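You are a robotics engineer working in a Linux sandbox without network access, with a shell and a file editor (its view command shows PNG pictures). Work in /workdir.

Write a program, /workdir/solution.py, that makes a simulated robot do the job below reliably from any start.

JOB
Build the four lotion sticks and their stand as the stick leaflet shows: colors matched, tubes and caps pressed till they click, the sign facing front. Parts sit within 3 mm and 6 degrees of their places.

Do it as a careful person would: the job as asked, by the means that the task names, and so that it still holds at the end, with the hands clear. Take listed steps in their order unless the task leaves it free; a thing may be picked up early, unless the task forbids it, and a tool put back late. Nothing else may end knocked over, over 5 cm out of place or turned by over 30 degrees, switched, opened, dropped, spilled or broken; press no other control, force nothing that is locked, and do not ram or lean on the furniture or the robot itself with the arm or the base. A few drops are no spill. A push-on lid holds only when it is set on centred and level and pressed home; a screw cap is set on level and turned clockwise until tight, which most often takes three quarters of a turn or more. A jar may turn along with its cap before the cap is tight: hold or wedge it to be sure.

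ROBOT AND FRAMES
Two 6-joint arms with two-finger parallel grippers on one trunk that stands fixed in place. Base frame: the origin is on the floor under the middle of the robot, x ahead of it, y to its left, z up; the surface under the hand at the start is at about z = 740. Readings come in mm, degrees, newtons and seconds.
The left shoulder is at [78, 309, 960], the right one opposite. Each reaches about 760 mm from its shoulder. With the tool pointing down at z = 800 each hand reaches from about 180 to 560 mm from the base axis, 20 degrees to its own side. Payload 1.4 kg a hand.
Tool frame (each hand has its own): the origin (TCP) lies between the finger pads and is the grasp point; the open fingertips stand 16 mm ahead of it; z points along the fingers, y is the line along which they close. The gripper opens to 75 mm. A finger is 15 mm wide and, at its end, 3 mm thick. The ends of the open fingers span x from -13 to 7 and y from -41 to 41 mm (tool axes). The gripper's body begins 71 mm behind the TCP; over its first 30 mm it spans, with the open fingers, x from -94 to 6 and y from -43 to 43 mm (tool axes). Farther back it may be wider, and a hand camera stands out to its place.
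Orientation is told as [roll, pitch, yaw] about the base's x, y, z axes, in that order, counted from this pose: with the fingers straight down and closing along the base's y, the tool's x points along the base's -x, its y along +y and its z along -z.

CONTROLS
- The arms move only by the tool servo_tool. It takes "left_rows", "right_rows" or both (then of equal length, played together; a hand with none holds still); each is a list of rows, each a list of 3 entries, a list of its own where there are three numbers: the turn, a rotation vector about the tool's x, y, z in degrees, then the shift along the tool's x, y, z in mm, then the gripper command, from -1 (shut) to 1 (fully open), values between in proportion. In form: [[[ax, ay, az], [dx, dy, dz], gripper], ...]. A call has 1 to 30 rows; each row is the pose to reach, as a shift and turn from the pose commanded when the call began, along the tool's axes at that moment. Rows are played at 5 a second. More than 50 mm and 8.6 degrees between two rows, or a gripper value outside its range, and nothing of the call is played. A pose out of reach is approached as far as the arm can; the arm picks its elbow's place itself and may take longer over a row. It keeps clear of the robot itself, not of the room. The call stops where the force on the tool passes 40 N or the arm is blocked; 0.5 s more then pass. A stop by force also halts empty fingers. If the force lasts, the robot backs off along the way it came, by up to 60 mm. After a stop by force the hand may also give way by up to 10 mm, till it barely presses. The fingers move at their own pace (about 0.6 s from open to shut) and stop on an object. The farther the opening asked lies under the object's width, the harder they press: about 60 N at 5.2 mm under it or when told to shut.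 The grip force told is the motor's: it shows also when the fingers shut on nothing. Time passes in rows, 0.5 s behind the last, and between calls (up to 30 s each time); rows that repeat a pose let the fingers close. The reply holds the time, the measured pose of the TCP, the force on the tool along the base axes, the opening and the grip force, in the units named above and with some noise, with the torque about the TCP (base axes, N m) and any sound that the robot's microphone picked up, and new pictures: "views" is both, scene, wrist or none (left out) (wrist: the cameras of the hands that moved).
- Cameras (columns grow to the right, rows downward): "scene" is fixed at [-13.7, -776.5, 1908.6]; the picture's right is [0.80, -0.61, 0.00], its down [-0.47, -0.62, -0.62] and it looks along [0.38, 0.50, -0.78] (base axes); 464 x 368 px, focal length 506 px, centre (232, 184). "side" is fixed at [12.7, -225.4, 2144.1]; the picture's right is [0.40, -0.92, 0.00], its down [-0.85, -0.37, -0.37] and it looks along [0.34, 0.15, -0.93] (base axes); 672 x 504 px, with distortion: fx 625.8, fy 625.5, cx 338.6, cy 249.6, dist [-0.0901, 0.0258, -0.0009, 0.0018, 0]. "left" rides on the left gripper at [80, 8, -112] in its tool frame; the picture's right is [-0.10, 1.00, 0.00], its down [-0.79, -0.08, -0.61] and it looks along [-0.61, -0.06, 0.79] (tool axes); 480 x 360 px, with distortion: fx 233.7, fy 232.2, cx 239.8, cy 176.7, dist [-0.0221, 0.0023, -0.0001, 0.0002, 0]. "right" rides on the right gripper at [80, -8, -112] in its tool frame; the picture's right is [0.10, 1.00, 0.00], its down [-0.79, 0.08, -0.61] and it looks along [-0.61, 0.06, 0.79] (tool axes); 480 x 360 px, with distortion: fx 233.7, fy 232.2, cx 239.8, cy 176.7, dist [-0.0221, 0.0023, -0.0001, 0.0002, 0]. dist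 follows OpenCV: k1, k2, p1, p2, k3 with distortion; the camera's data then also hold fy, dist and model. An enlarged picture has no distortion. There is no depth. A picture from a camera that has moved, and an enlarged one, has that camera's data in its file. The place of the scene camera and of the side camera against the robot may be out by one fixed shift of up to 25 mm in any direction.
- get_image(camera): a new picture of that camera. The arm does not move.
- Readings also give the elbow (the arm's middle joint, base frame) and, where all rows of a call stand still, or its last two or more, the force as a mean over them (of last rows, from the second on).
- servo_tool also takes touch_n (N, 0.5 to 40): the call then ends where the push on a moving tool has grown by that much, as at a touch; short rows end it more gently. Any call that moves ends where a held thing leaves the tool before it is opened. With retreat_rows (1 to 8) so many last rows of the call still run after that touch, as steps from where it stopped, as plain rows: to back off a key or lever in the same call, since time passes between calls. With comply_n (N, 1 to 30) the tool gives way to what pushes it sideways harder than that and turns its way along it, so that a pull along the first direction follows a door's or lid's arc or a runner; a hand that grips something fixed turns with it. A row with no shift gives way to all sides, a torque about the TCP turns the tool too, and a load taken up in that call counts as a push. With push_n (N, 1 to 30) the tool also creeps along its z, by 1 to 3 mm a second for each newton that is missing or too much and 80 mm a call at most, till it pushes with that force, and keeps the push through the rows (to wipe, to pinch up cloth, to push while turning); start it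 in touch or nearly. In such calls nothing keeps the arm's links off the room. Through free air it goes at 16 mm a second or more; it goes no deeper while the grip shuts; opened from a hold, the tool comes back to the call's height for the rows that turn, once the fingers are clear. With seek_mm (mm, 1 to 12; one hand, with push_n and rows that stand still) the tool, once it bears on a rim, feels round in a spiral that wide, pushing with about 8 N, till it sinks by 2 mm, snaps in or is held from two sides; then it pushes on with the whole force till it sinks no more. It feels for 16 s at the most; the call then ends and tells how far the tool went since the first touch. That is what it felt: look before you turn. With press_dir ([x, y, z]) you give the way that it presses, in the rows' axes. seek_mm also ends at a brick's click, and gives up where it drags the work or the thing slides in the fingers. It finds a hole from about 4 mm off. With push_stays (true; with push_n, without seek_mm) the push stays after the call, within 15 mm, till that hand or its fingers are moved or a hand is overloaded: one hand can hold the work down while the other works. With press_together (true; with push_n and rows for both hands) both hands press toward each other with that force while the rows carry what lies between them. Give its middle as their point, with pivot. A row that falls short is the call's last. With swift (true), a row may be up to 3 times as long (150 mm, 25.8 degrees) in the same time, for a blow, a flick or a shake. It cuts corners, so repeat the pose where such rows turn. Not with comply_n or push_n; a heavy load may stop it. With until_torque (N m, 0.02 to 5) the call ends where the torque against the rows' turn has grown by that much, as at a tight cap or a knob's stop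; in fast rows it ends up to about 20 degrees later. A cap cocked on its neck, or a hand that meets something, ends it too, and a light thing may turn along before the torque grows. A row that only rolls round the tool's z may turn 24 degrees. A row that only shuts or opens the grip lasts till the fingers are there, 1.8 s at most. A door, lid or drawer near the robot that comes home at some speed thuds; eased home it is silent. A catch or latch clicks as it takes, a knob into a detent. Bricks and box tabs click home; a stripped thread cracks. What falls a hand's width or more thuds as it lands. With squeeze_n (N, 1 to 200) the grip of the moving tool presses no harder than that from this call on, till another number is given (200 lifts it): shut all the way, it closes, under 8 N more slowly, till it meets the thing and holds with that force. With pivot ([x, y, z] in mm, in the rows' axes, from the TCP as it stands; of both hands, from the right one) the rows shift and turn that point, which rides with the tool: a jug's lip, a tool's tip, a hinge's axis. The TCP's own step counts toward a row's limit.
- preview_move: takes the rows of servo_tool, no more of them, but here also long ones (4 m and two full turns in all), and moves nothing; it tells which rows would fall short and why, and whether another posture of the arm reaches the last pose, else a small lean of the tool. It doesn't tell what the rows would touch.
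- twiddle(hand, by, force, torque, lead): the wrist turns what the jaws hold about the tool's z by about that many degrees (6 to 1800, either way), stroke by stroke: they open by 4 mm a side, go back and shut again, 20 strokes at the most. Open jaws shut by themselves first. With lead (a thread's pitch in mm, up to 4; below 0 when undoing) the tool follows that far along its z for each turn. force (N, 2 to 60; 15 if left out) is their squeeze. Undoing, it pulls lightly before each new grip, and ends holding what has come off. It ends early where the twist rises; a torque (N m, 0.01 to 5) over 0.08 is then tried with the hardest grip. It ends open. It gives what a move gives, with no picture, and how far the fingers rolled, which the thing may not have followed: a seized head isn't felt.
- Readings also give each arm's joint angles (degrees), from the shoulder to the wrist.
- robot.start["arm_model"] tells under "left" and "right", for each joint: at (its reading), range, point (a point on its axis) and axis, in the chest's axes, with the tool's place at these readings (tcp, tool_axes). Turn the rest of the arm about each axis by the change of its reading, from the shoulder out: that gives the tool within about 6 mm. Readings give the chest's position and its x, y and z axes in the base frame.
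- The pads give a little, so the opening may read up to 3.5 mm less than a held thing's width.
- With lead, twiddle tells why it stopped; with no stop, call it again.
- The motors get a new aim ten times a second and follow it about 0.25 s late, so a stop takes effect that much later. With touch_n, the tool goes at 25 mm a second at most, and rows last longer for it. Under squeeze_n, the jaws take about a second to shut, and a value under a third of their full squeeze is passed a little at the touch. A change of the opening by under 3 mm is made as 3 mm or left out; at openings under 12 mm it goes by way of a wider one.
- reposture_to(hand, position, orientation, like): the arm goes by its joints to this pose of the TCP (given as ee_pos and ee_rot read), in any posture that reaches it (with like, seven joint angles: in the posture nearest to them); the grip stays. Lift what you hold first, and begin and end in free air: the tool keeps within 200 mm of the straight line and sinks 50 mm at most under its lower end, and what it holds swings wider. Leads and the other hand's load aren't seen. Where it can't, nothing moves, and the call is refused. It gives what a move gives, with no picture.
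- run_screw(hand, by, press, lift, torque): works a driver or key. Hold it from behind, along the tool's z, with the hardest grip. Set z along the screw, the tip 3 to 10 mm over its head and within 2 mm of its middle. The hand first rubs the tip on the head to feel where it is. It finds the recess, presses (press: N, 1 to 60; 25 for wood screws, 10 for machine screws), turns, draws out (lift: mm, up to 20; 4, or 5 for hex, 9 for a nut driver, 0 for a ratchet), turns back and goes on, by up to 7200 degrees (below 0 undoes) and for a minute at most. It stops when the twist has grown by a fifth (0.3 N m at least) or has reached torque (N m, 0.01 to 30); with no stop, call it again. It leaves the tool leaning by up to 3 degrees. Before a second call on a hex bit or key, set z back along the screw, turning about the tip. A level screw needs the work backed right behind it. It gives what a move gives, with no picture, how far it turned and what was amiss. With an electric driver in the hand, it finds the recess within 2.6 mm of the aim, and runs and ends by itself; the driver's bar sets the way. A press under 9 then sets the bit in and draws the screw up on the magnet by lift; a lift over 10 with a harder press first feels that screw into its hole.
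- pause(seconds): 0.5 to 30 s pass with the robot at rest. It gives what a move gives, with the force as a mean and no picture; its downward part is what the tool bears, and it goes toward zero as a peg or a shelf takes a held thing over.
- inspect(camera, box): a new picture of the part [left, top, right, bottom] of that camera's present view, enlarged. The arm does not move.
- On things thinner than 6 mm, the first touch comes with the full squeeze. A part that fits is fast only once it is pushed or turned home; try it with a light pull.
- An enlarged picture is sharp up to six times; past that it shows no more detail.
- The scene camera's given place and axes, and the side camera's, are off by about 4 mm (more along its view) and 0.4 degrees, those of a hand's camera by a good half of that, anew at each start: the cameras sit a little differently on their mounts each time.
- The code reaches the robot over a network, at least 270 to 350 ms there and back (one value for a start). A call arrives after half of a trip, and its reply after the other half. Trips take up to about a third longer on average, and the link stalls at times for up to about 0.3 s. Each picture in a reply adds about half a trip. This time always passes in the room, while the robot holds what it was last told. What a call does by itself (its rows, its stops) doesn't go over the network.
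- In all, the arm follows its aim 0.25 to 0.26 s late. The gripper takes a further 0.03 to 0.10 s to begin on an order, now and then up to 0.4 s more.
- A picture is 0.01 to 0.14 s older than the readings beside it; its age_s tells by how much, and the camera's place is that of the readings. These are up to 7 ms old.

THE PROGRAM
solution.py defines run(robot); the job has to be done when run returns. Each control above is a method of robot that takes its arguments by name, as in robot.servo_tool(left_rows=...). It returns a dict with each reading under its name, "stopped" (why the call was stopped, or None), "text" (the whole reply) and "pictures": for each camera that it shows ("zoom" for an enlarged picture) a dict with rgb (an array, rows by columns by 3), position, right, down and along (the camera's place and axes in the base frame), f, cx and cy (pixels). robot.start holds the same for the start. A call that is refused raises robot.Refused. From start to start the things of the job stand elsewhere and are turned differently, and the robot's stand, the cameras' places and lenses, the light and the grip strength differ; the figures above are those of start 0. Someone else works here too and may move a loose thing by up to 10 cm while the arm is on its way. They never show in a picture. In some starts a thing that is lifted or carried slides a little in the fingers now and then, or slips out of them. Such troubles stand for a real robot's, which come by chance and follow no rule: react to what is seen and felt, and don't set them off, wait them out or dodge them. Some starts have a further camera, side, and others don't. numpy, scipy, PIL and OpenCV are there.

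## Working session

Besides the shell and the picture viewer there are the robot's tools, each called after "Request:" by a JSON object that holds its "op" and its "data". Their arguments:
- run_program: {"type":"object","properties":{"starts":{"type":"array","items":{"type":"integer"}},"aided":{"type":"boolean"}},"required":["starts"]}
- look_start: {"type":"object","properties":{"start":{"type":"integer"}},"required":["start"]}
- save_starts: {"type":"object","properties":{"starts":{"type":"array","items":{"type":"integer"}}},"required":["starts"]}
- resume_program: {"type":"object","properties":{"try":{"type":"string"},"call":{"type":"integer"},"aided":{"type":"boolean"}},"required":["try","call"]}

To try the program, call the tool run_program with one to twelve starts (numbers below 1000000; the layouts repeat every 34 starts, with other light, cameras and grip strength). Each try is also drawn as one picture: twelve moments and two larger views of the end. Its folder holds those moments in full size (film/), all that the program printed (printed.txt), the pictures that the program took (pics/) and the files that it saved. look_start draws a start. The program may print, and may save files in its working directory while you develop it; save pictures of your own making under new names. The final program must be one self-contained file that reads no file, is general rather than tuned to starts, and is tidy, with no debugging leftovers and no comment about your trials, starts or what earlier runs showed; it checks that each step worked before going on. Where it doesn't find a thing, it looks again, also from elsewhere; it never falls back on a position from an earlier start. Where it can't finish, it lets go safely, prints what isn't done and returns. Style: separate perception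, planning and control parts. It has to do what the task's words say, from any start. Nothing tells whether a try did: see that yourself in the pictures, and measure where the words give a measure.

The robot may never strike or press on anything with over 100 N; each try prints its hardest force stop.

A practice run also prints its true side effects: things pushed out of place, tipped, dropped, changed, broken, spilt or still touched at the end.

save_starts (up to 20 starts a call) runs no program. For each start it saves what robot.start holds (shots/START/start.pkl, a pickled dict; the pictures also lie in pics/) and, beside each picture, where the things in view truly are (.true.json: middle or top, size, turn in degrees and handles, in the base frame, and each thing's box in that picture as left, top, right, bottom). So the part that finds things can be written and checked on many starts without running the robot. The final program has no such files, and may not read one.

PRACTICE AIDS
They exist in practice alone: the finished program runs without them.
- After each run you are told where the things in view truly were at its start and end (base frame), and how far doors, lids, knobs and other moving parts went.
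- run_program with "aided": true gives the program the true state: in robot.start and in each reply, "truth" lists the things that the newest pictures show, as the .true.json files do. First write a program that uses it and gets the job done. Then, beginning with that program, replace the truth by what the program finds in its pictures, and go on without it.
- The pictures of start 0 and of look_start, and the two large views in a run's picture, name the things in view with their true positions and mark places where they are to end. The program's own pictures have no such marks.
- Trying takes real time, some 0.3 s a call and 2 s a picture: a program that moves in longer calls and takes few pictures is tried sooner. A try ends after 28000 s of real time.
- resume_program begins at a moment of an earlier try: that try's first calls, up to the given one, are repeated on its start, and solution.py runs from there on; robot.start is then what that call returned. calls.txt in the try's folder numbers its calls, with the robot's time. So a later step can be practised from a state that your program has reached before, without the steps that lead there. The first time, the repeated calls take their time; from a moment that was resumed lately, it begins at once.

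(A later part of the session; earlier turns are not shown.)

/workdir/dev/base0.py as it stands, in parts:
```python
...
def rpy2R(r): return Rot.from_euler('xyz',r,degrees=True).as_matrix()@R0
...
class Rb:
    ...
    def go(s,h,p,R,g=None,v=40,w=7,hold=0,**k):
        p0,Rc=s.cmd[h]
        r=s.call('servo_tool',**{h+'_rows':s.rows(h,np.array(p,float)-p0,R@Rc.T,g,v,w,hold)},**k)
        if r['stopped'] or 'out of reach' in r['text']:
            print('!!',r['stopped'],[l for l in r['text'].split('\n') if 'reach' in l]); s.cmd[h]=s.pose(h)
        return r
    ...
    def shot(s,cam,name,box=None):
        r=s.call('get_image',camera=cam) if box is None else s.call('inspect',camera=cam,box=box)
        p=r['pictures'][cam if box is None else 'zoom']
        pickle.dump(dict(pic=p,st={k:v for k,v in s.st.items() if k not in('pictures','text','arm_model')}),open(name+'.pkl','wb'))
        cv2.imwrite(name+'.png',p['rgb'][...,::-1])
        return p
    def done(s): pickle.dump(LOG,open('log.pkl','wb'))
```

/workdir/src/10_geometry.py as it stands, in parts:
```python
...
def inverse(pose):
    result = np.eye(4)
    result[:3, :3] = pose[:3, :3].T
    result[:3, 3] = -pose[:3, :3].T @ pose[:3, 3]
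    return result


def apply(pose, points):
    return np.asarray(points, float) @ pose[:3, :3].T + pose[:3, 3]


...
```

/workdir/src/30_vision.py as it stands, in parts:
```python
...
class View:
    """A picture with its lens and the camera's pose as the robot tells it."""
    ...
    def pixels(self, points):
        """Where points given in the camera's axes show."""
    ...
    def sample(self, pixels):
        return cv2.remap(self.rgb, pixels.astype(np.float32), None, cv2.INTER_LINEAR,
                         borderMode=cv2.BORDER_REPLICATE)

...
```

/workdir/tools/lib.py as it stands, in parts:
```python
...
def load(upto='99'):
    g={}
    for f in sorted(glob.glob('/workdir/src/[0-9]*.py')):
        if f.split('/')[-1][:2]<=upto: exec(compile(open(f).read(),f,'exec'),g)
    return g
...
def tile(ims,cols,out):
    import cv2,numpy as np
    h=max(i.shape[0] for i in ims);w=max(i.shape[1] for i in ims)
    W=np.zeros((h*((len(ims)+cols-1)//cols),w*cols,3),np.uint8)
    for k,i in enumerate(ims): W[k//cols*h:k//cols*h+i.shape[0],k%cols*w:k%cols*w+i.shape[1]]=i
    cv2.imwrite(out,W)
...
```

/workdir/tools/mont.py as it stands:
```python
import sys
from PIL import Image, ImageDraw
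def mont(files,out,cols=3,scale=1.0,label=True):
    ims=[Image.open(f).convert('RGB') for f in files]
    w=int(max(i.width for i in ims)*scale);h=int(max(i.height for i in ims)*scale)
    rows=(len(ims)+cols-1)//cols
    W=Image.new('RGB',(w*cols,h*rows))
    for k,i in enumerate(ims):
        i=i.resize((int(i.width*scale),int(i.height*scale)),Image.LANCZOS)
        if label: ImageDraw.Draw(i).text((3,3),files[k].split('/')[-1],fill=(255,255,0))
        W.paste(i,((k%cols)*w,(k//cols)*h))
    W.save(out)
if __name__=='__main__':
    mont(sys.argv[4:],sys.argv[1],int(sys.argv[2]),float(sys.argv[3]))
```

View /tmp/m.png

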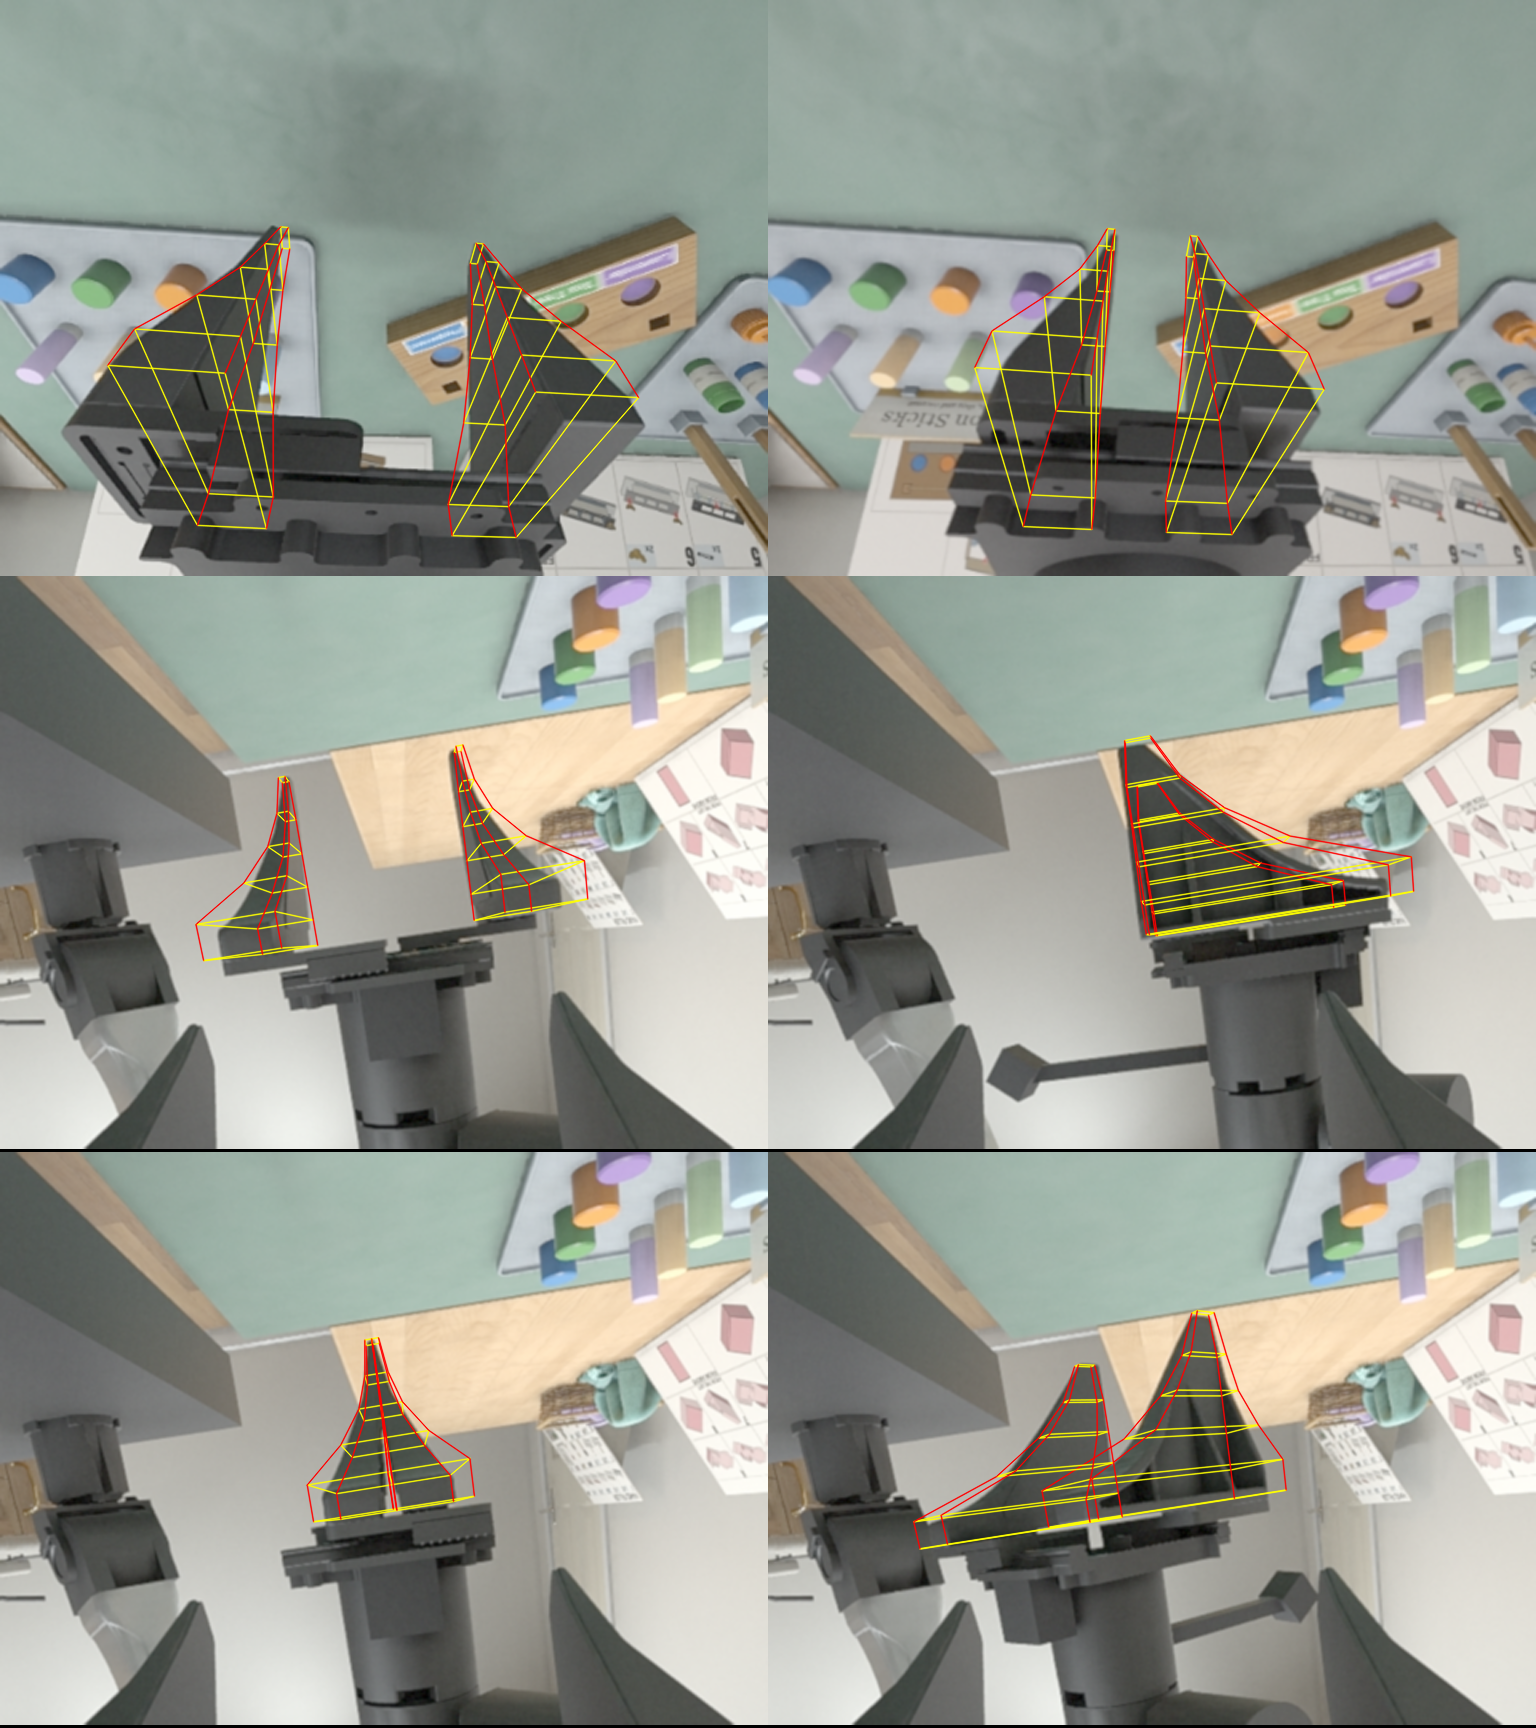

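```bash
cd /workdir && python3 -c "
import json,glob,collections
for k in (0,1,2,4,7):
    seen={}
    for f in glob.glob(f'shots/{k}/pics/*.true.json'):
        for t in json.load(open(f))['things']: seen[(t['name'],tuple(t['centre']))]=t
    print(k,[(t['name'],t['centre'],t['size'],t['yaw']) for t in seen.values() if not any(c in t['name'] for c in('purple','green','orange','blue','post','sign','stand'))], collections.Counter(n for n,_ in seen).most_common(30) if k==0 else '')
"; python3 - <<'E'
import sys;sys.path.insert(0,'/workdir/tools')
from lib import *
g=load();globals().update(g)
ims=[]
for k in (0,1,2,3,5,6):
    s=pickle.load(open(f'/workdir/shots/{k}/start.pkl','rb'));v=View(s['pictures']['side'])
    xs=np.arange(850,100,-1.6);ys=np.arange(700,-750,-1.9)
    P=np.stack(np.meshgrid(xs,ys,indexing='ij')+(np.full((len(xs),len(ys)),745.),),-1)
    ims.append(v.sample(v.pixels(apply(inverse(v.pose),P))).astype(np.uint8)[...,::-1])
tile(ims,2,'/tmp/m.png')
E
```

```text
0 [] [('slotted post', 2), ('counter stand', 1), ('purple twist dial', 1), ('purple balm refill', 1), ('green twist dial', 1), ('green balm refill', 1), ('orange twist dial', 1), ('orange balm refill', 1), ('blue twist dial', 1), ('blue balm refill', 1), ('wooden sign', 1), ('purple tube', 1), ('purple cap', 1), ('green tube', 1), ('green cap', 1)]
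1 [] 
2 [] 
4 [] 
7 [] 
```

View /tmp/m.png

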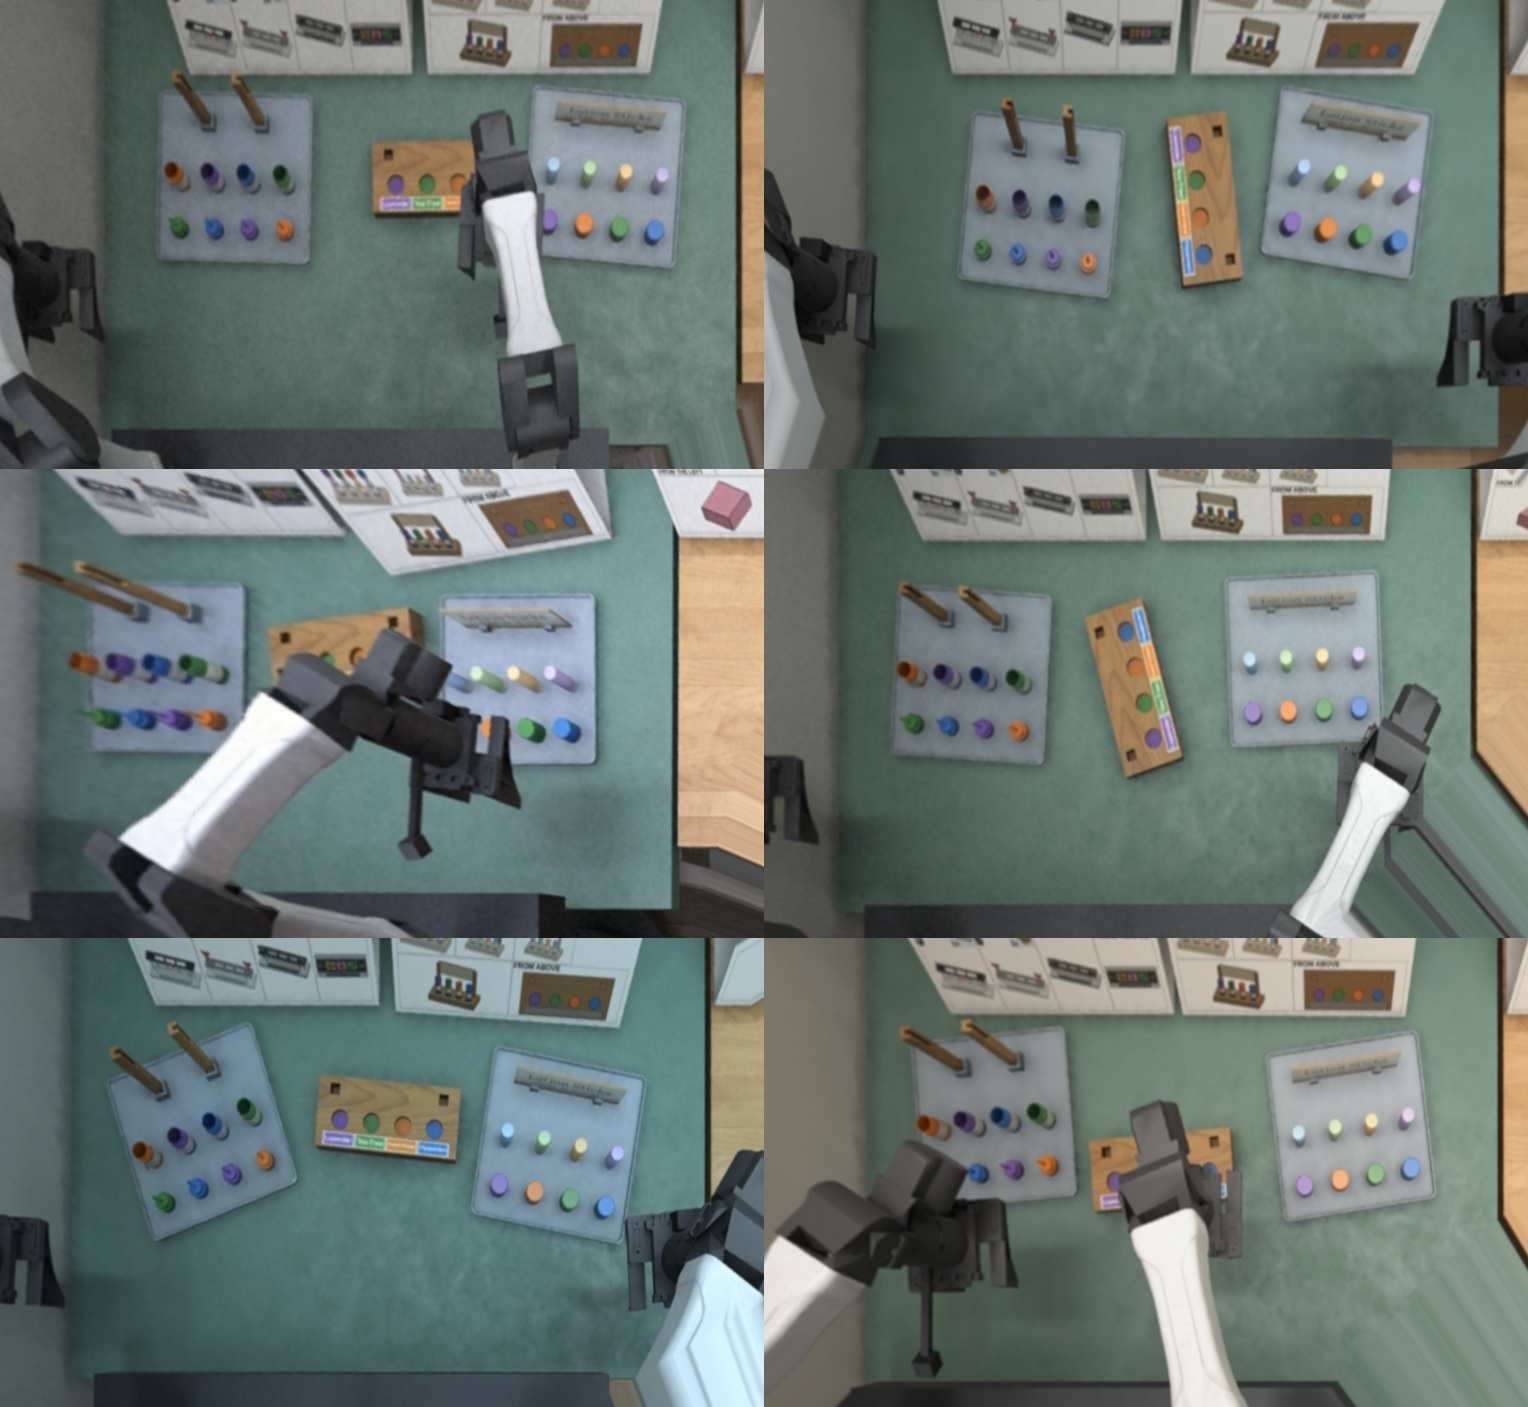

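```bash
cd /workdir && cat > dev/e4.py <<'E'
def run(robot):
    b=Rb(robot)
    try:
        for h,s in(('left',1),('right',-1)):
            y=270 if s>0 else -370
            b.go(h,[390,y,1030],rpy2R([0,-17,0]),hold=1); b.shot(h,h+'T'); b.shot(h,h+'Tz',[120,0,360,180])
            b.go(h,[380,s*80-50,1020],rpy2R([0,-15,-s*15]),hold=1); b.shot(h,h+'S'); b.shot(h,h+'Sz',[120,0,360,180])
            b.go(h,[440,y,880],rpy2R([0,-15,0]),hold=1); b.shot(h,h+'A'); b.shot(h,h+'Az',[120,0,360,180])
            b.go(h,[500,y,880],rpy2R([0,-25,0]),hold=1); b.shot(h,h+'B'); b.shot(h,h+'Bz',[120,0,360,180])
            b.go(h,[540,y,960],rpy2R([0,-40,0]),hold=1); b.shot(h,h+'C'); b.shot(h,h+'Cz',[120,0,360,180])
            b.go(h,[300,s*400,980],rpy2R([0,0,0]))
    finally: b.done()
E
cat dev/base0.py dev/e4.py > solution.py
```

```text
(no output)
```

Request:
{"op": "run_program", "data": {"starts": [1,2,5,6]}}

```text
start 1: the program ran to its end; ended at 36 s after 32 calls; force stops 0; side effects: none; picture: runs/006_start1/film.png
truly, at the start (base frame, mm): counter stand middle [534.0, -133.0, 755.0], turned -173.0 degrees; purple twist dial middle [443.0, 148.0, 772.0], turned -96.0 degrees; purple balm refill middle [543.0, -500.0, 774.0], turned -98.0 degrees; green twist dial middle [457.0, 279.0, 772.0], turned -96.0 degrees; green balm refill middle [562.0, -369.0, 774.0], turned -98.0 degrees; orange twist dial middle [436.0, 82.0, 772.0], turned -96.0 degrees; orange balm refill middle [552.0, -434.0, 774.0], turned -98.0 degrees; blue twist dial middle [450.0, 213.0, 772.0], turned -96.0 degrees; blue balm refill middle [571.0, -304.0, 774.0], turned -98.0 degrees; slotted post middle [621.0, 212.0, 820.0], turned -96.0 degrees; slotted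 post middle [610.0, 112.0, 820.0], turned -96.0 degrees; wooden sign middle [651.0, -415.0, 775.0], turned -98.0 degrees; purple tube middle [525.0, 205.0, 771.0], turned -96.0 degrees; purple cap middle [497.0, -293.0, 760.0], turned -98.0 degrees; green tube middle [510.0, 74.0, 771.0], turned -96.0 degrees; green cap middle [478.0, -423.0, 760.0], turned -98.0 degrees
truly, at the end (base frame, mm): counter stand middle [534.0, -133.0, 755.0], turned -173.0 degrees; purple twist dial middle [443.0, 148.0, 772.0], turned -96.0 degrees; purple balm refill middle [543.0, -500.0, 774.0], turned -98.0 degrees; green twist dial middle [457.0, 279.0, 772.0], turned -96.0 degrees; green balm refill middle [562.0, -369.0, 774.0], turned -98.0 degrees; orange twist dial middle [436.0, 82.0, 772.0], turned -96.0 degrees; orange balm refill middle [552.0, -434.0, 774.0], turned -98.0 degrees; blue twist dial middle [450.0, 213.0, 772.0], turned -96.0 degrees; blue balm refill middle [571.0, -304.0, 774.0], turned -98.0 degrees; slotted post middle [621.0, 212.0, 820.0], turned -96.0 degrees; slotted post middle [610.0, 112.0, 820.0], turned -96.0 degrees; wooden sign middle [651.0, -415.0, 775.0], turned -98.0 degrees; purple tube middle [525.0, 205.0, 771.0], turned -96.0 degrees; purple cap middle [497.0, -293.0, 760.0], turned -98.0 degrees; green tube middle [510.0, 74.0, 771.0], turned -96.0 degrees; green cap middle [478.0, -423.0, 760.0], turned -98.0 degrees

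start 2: the program ran to its end; ended at 38 s after 32 calls; force stops 0; side effects: none; picture: runs/006_start2/film.png
truly, at the start (base frame, mm): counter stand middle [544.0, -2.0, 755.0], turned -83.0 degrees; purple twist dial middle [442.0, 318.0, 772.0], turned -91.0 degrees; purple balm refill middle [502.0, -409.0, 774.0], turned -89.0 degrees; green twist dial middle [444.0, 450.0, 772.0], turned -91.0 degrees; green balm refill middle [501.0, -277.0, 774.0], turned -89.0 degrees; orange twist dial middle [442.0, 252.0, 772.0], turned -91.0 degrees; orange balm refill middle [502.0, -343.0, 774.0], turned -89.0 degrees; blue twist dial middle [443.0, 384.0, 772.0], turned -91.0 degrees; blue balm refill middle [500.0, -211.0, 774.0], turned -89.0 degrees; slotted post middle [613.0, 400.0, 820.0], turned -91.0 degrees; slotted post middle [612.0, 300.0, 820.0], turned -91.0 degrees; wooden sign middle [596.0, -310.0, 775.0], turned -89.0 degrees; purple tube middle [518.0, 383.0, 771.0], turned -91.0 degrees; purple cap middle [425.0, -212.0, 760.0], turned -89.0 degrees; green tube middle [517.0, 251.0, 771.0], turned -91.0 degrees; green cap middle [427.0, -344.0, 760.0], turned -89.0 degrees
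truly, at the end (base frame, mm): counter stand middle [544.0, -2.0, 755.0], turned -83.0 degrees; purple twist dial middle [442.0, 318.0, 772.0], turned -91.0 degrees; purple balm refill middle [502.0, -409.0, 774.0], turned -89.0 degrees; green twist dial middle [444.0, 450.0, 772.0], turned -91.0 degrees; green balm refill middle [501.0, -277.0, 774.0], turned -89.0 degrees; orange twist dial middle [442.0, 252.0, 772.0], turned -91.0 degrees; orange balm refill middle [502.0, -343.0, 774.0], turned -89.0 degrees; blue twist dial middle [443.0, 384.0, 772.0], turned -91.0 degrees; blue balm refill middle [500.0, -211.0, 774.0], turned -89.0 degrees; slotted post middle [613.0, 400.0, 820.0], turned -91.0 degrees; slotted post middle [612.0, 300.0, 820.0], turned -91.0 degrees; wooden sign middle [596.0, -310.0, 775.0], turned -89.0 degrees; purple tube middle [518.0, 383.0, 771.0], turned -91.0 degrees; purple cap middle [425.0, -212.0, 760.0], turned -89.0 degrees; green tube middle [517.0, 251.0, 771.0], turned -91.0 degrees; green cap middle [427.0, -344.0, 760.0], turned -89.0 degrees

start 5: the program ran to its end; ended at 38 s after 32 calls; force stops 0; side effects: none; picture: runs/006_start5/film.png
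truly, at the start (base frame, mm): counter stand middle [555.0, -50.0, 755.0], turned -95.0 degrees; purple twist dial middle [470.0, 242.0, 772.0], turned -71.0 degrees; purple balm refill middle [491.0, -462.0, 774.0], turned -100.0 degrees; green twist dial middle [426.0, 366.0, 772.0], turned -71.0 degrees; green balm refill middle [514.0, -332.0, 774.0], turned -100.0 degrees; orange twist dial middle [492.0, 180.0, 772.0], turned -71.0 degrees; orange balm refill middle [502.0, -397.0, 774.0], turned -100.0 degrees; blue twist dial middle [448.0, 304.0, 772.0], turned -71.0 degrees; blue balm refill middle [525.0, -267.0, 774.0], turned -100.0 degrees; slotted post middle [602.0, 377.0, 820.0], turned -71.0 degrees; slotted post middle [636.0, 282.0, 820.0], turned -71.0 degrees; wooden sign middle [601.0, -381.0, 775.0], turned -100.0 degrees; purple tube middle [519.0, 329.0, 771.0], turned -71.0 degrees; purple cap middle [451.0, -254.0, 760.0], turned -100.0 degrees; green tube middle [563.0, 205.0, 771.0], turned -71.0 degrees; green cap middle [428.0, -384.0, 760.0], turned -100.0 degrees
truly, at the end (base frame, mm): counter stand middle [555.0, -50.0, 755.0], turned -95.0 degrees; purple twist dial middle [470.0, 242.0, 772.0], turned -71.0 degrees; purple balm refill middle [491.0, -462.0, 774.0], turned -100.0 degrees; green twist dial middle [426.0, 366.0, 772.0], turned -71.0 degrees; green balm refill middle [514.0, -332.0, 774.0], turned -100.0 degrees; orange twist dial middle [492.0, 180.0, 772.0], turned -71.0 degrees; orange balm refill middle [502.0, -397.0, 774.0], turned -100.0 degrees; blue twist dial middle [448.0, 304.0, 772.0], turned -71.0 degrees; blue balm refill middle [525.0, -267.0, 774.0], turned -100.0 degrees; slotted post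 middle [602.0, 377.0, 820.0], turned -71.0 degrees; slotted post middle [636.0, 282.0, 820.0], turned -71.0 degrees; wooden sign middle [601.0, -381.0, 775.0], turned -100.0 degrees; purple tube middle [519.0, 329.0, 771.0], turned -71.0 degrees; purple cap middle [451.0, -254.0, 760.0], turned -100.0 degrees; green tube middle [563.0, 205.0, 771.0], turned -71.0 degrees; green cap middle [428.0, -384.0, 760.0], turned -100.0 degrees

start 6: the program ran to its end; ended at 38 s after 32 calls; force stops 0; side effects: none; picture: runs/006_start6/film.png
truly, at the start (base frame, mm): counter stand middle [488.0, -65.0, 755.0], turned -85.0 degrees; purple twist dial middle [490.0, 216.0, 772.0], turned -85.0 degrees; purple balm refill middle [564.0, -514.0, 774.0], turned -82.0 degrees; green twist dial middle [478.0, 348.0, 772.0], turned -85.0 degrees; green balm refill middle [547.0, -383.0, 774.0], turned -82.0 degrees; orange twist dial middle [496.0, 151.0, 772.0], turned -85.0 degrees; orange balm refill middle [555.0, -449.0, 774.0], turned -82.0 degrees; blue twist dial middle [484.0, 282.0, 772.0], turned -85.0 degrees; blue balm refill middle [538.0, -318.0, 774.0], turned -82.0 degrees; slotted post middle [652.0, 315.0, 820.0], turned -85.0 degrees; slotted post middle [661.0, 215.0, 820.0], turned -85.0 degrees; wooden sign middle [645.0, -403.0, 775.0], turned -82.0 degrees; purple tube middle [559.0, 289.0, 771.0], turned -85.0 degrees; purple cap middle [463.0, -328.0, 760.0], turned -82.0 degrees; green tube middle [571.0, 158.0, 771.0], turned -85.0 degrees; green cap middle [481.0, -459.0, 760.0], turned -82.0 degrees
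truly, at the end (base frame, mm): counter stand middle [488.0, -65.0, 755.0], turned -85.0 degrees; purple twist dial middle [490.0, 216.0, 772.0], turned -85.0 degrees; purple balm refill middle [564.0, -514.0, 774.0], turned -82.0 degrees; green twist dial middle [478.0, 348.0, 772.0], turned -85.0 degrees; green balm refill middle [547.0, -383.0, 774.0], turned -82.0 degrees; orange twist dial middle [496.0, 151.0, 772.0], turned -85.0 degrees; orange balm refill middle [555.0, -449.0, 774.0], turned -82.0 degrees; blue twist dial middle [484.0, 282.0, 772.0], turned -85.0 degrees; blue balm refill middle [538.0, -318.0, 774.0], turned -82.0 degrees; slotted post middle [652.0, 315.0, 820.0], turned -85.0 degrees; slotted post middle [661.0, 215.0, 820.0], turned -85.0 degrees; wooden sign middle [645.0, -403.0, 775.0], turned -82.0 degrees; purple tube middle [559.0, 289.0, 771.0], turned -85.0 degrees; purple cap middle [463.0, -328.0, 760.0], turned -82.0 degrees; green tube middle [571.0, 158.0, 771.0], turned -85.0 degrees; green cap middle [481.0, -459.0, 760.0], turned -82.0 degrees
```

```bash
cd /workdir && python3 tools/mont.py /tmp/m.png 4 0.8 runs/006_start1/{leftT,leftTz,leftS,leftSz}.png runs/006_start5/{rightT,rightTz,rightS,rightSz}.png runs/006_start2/{leftAz,leftBz,leftC,leftCz}.png runs/006_start6/{rightAz,rightBz,rightC,rightCz}.png
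```

```text
(no output)
```

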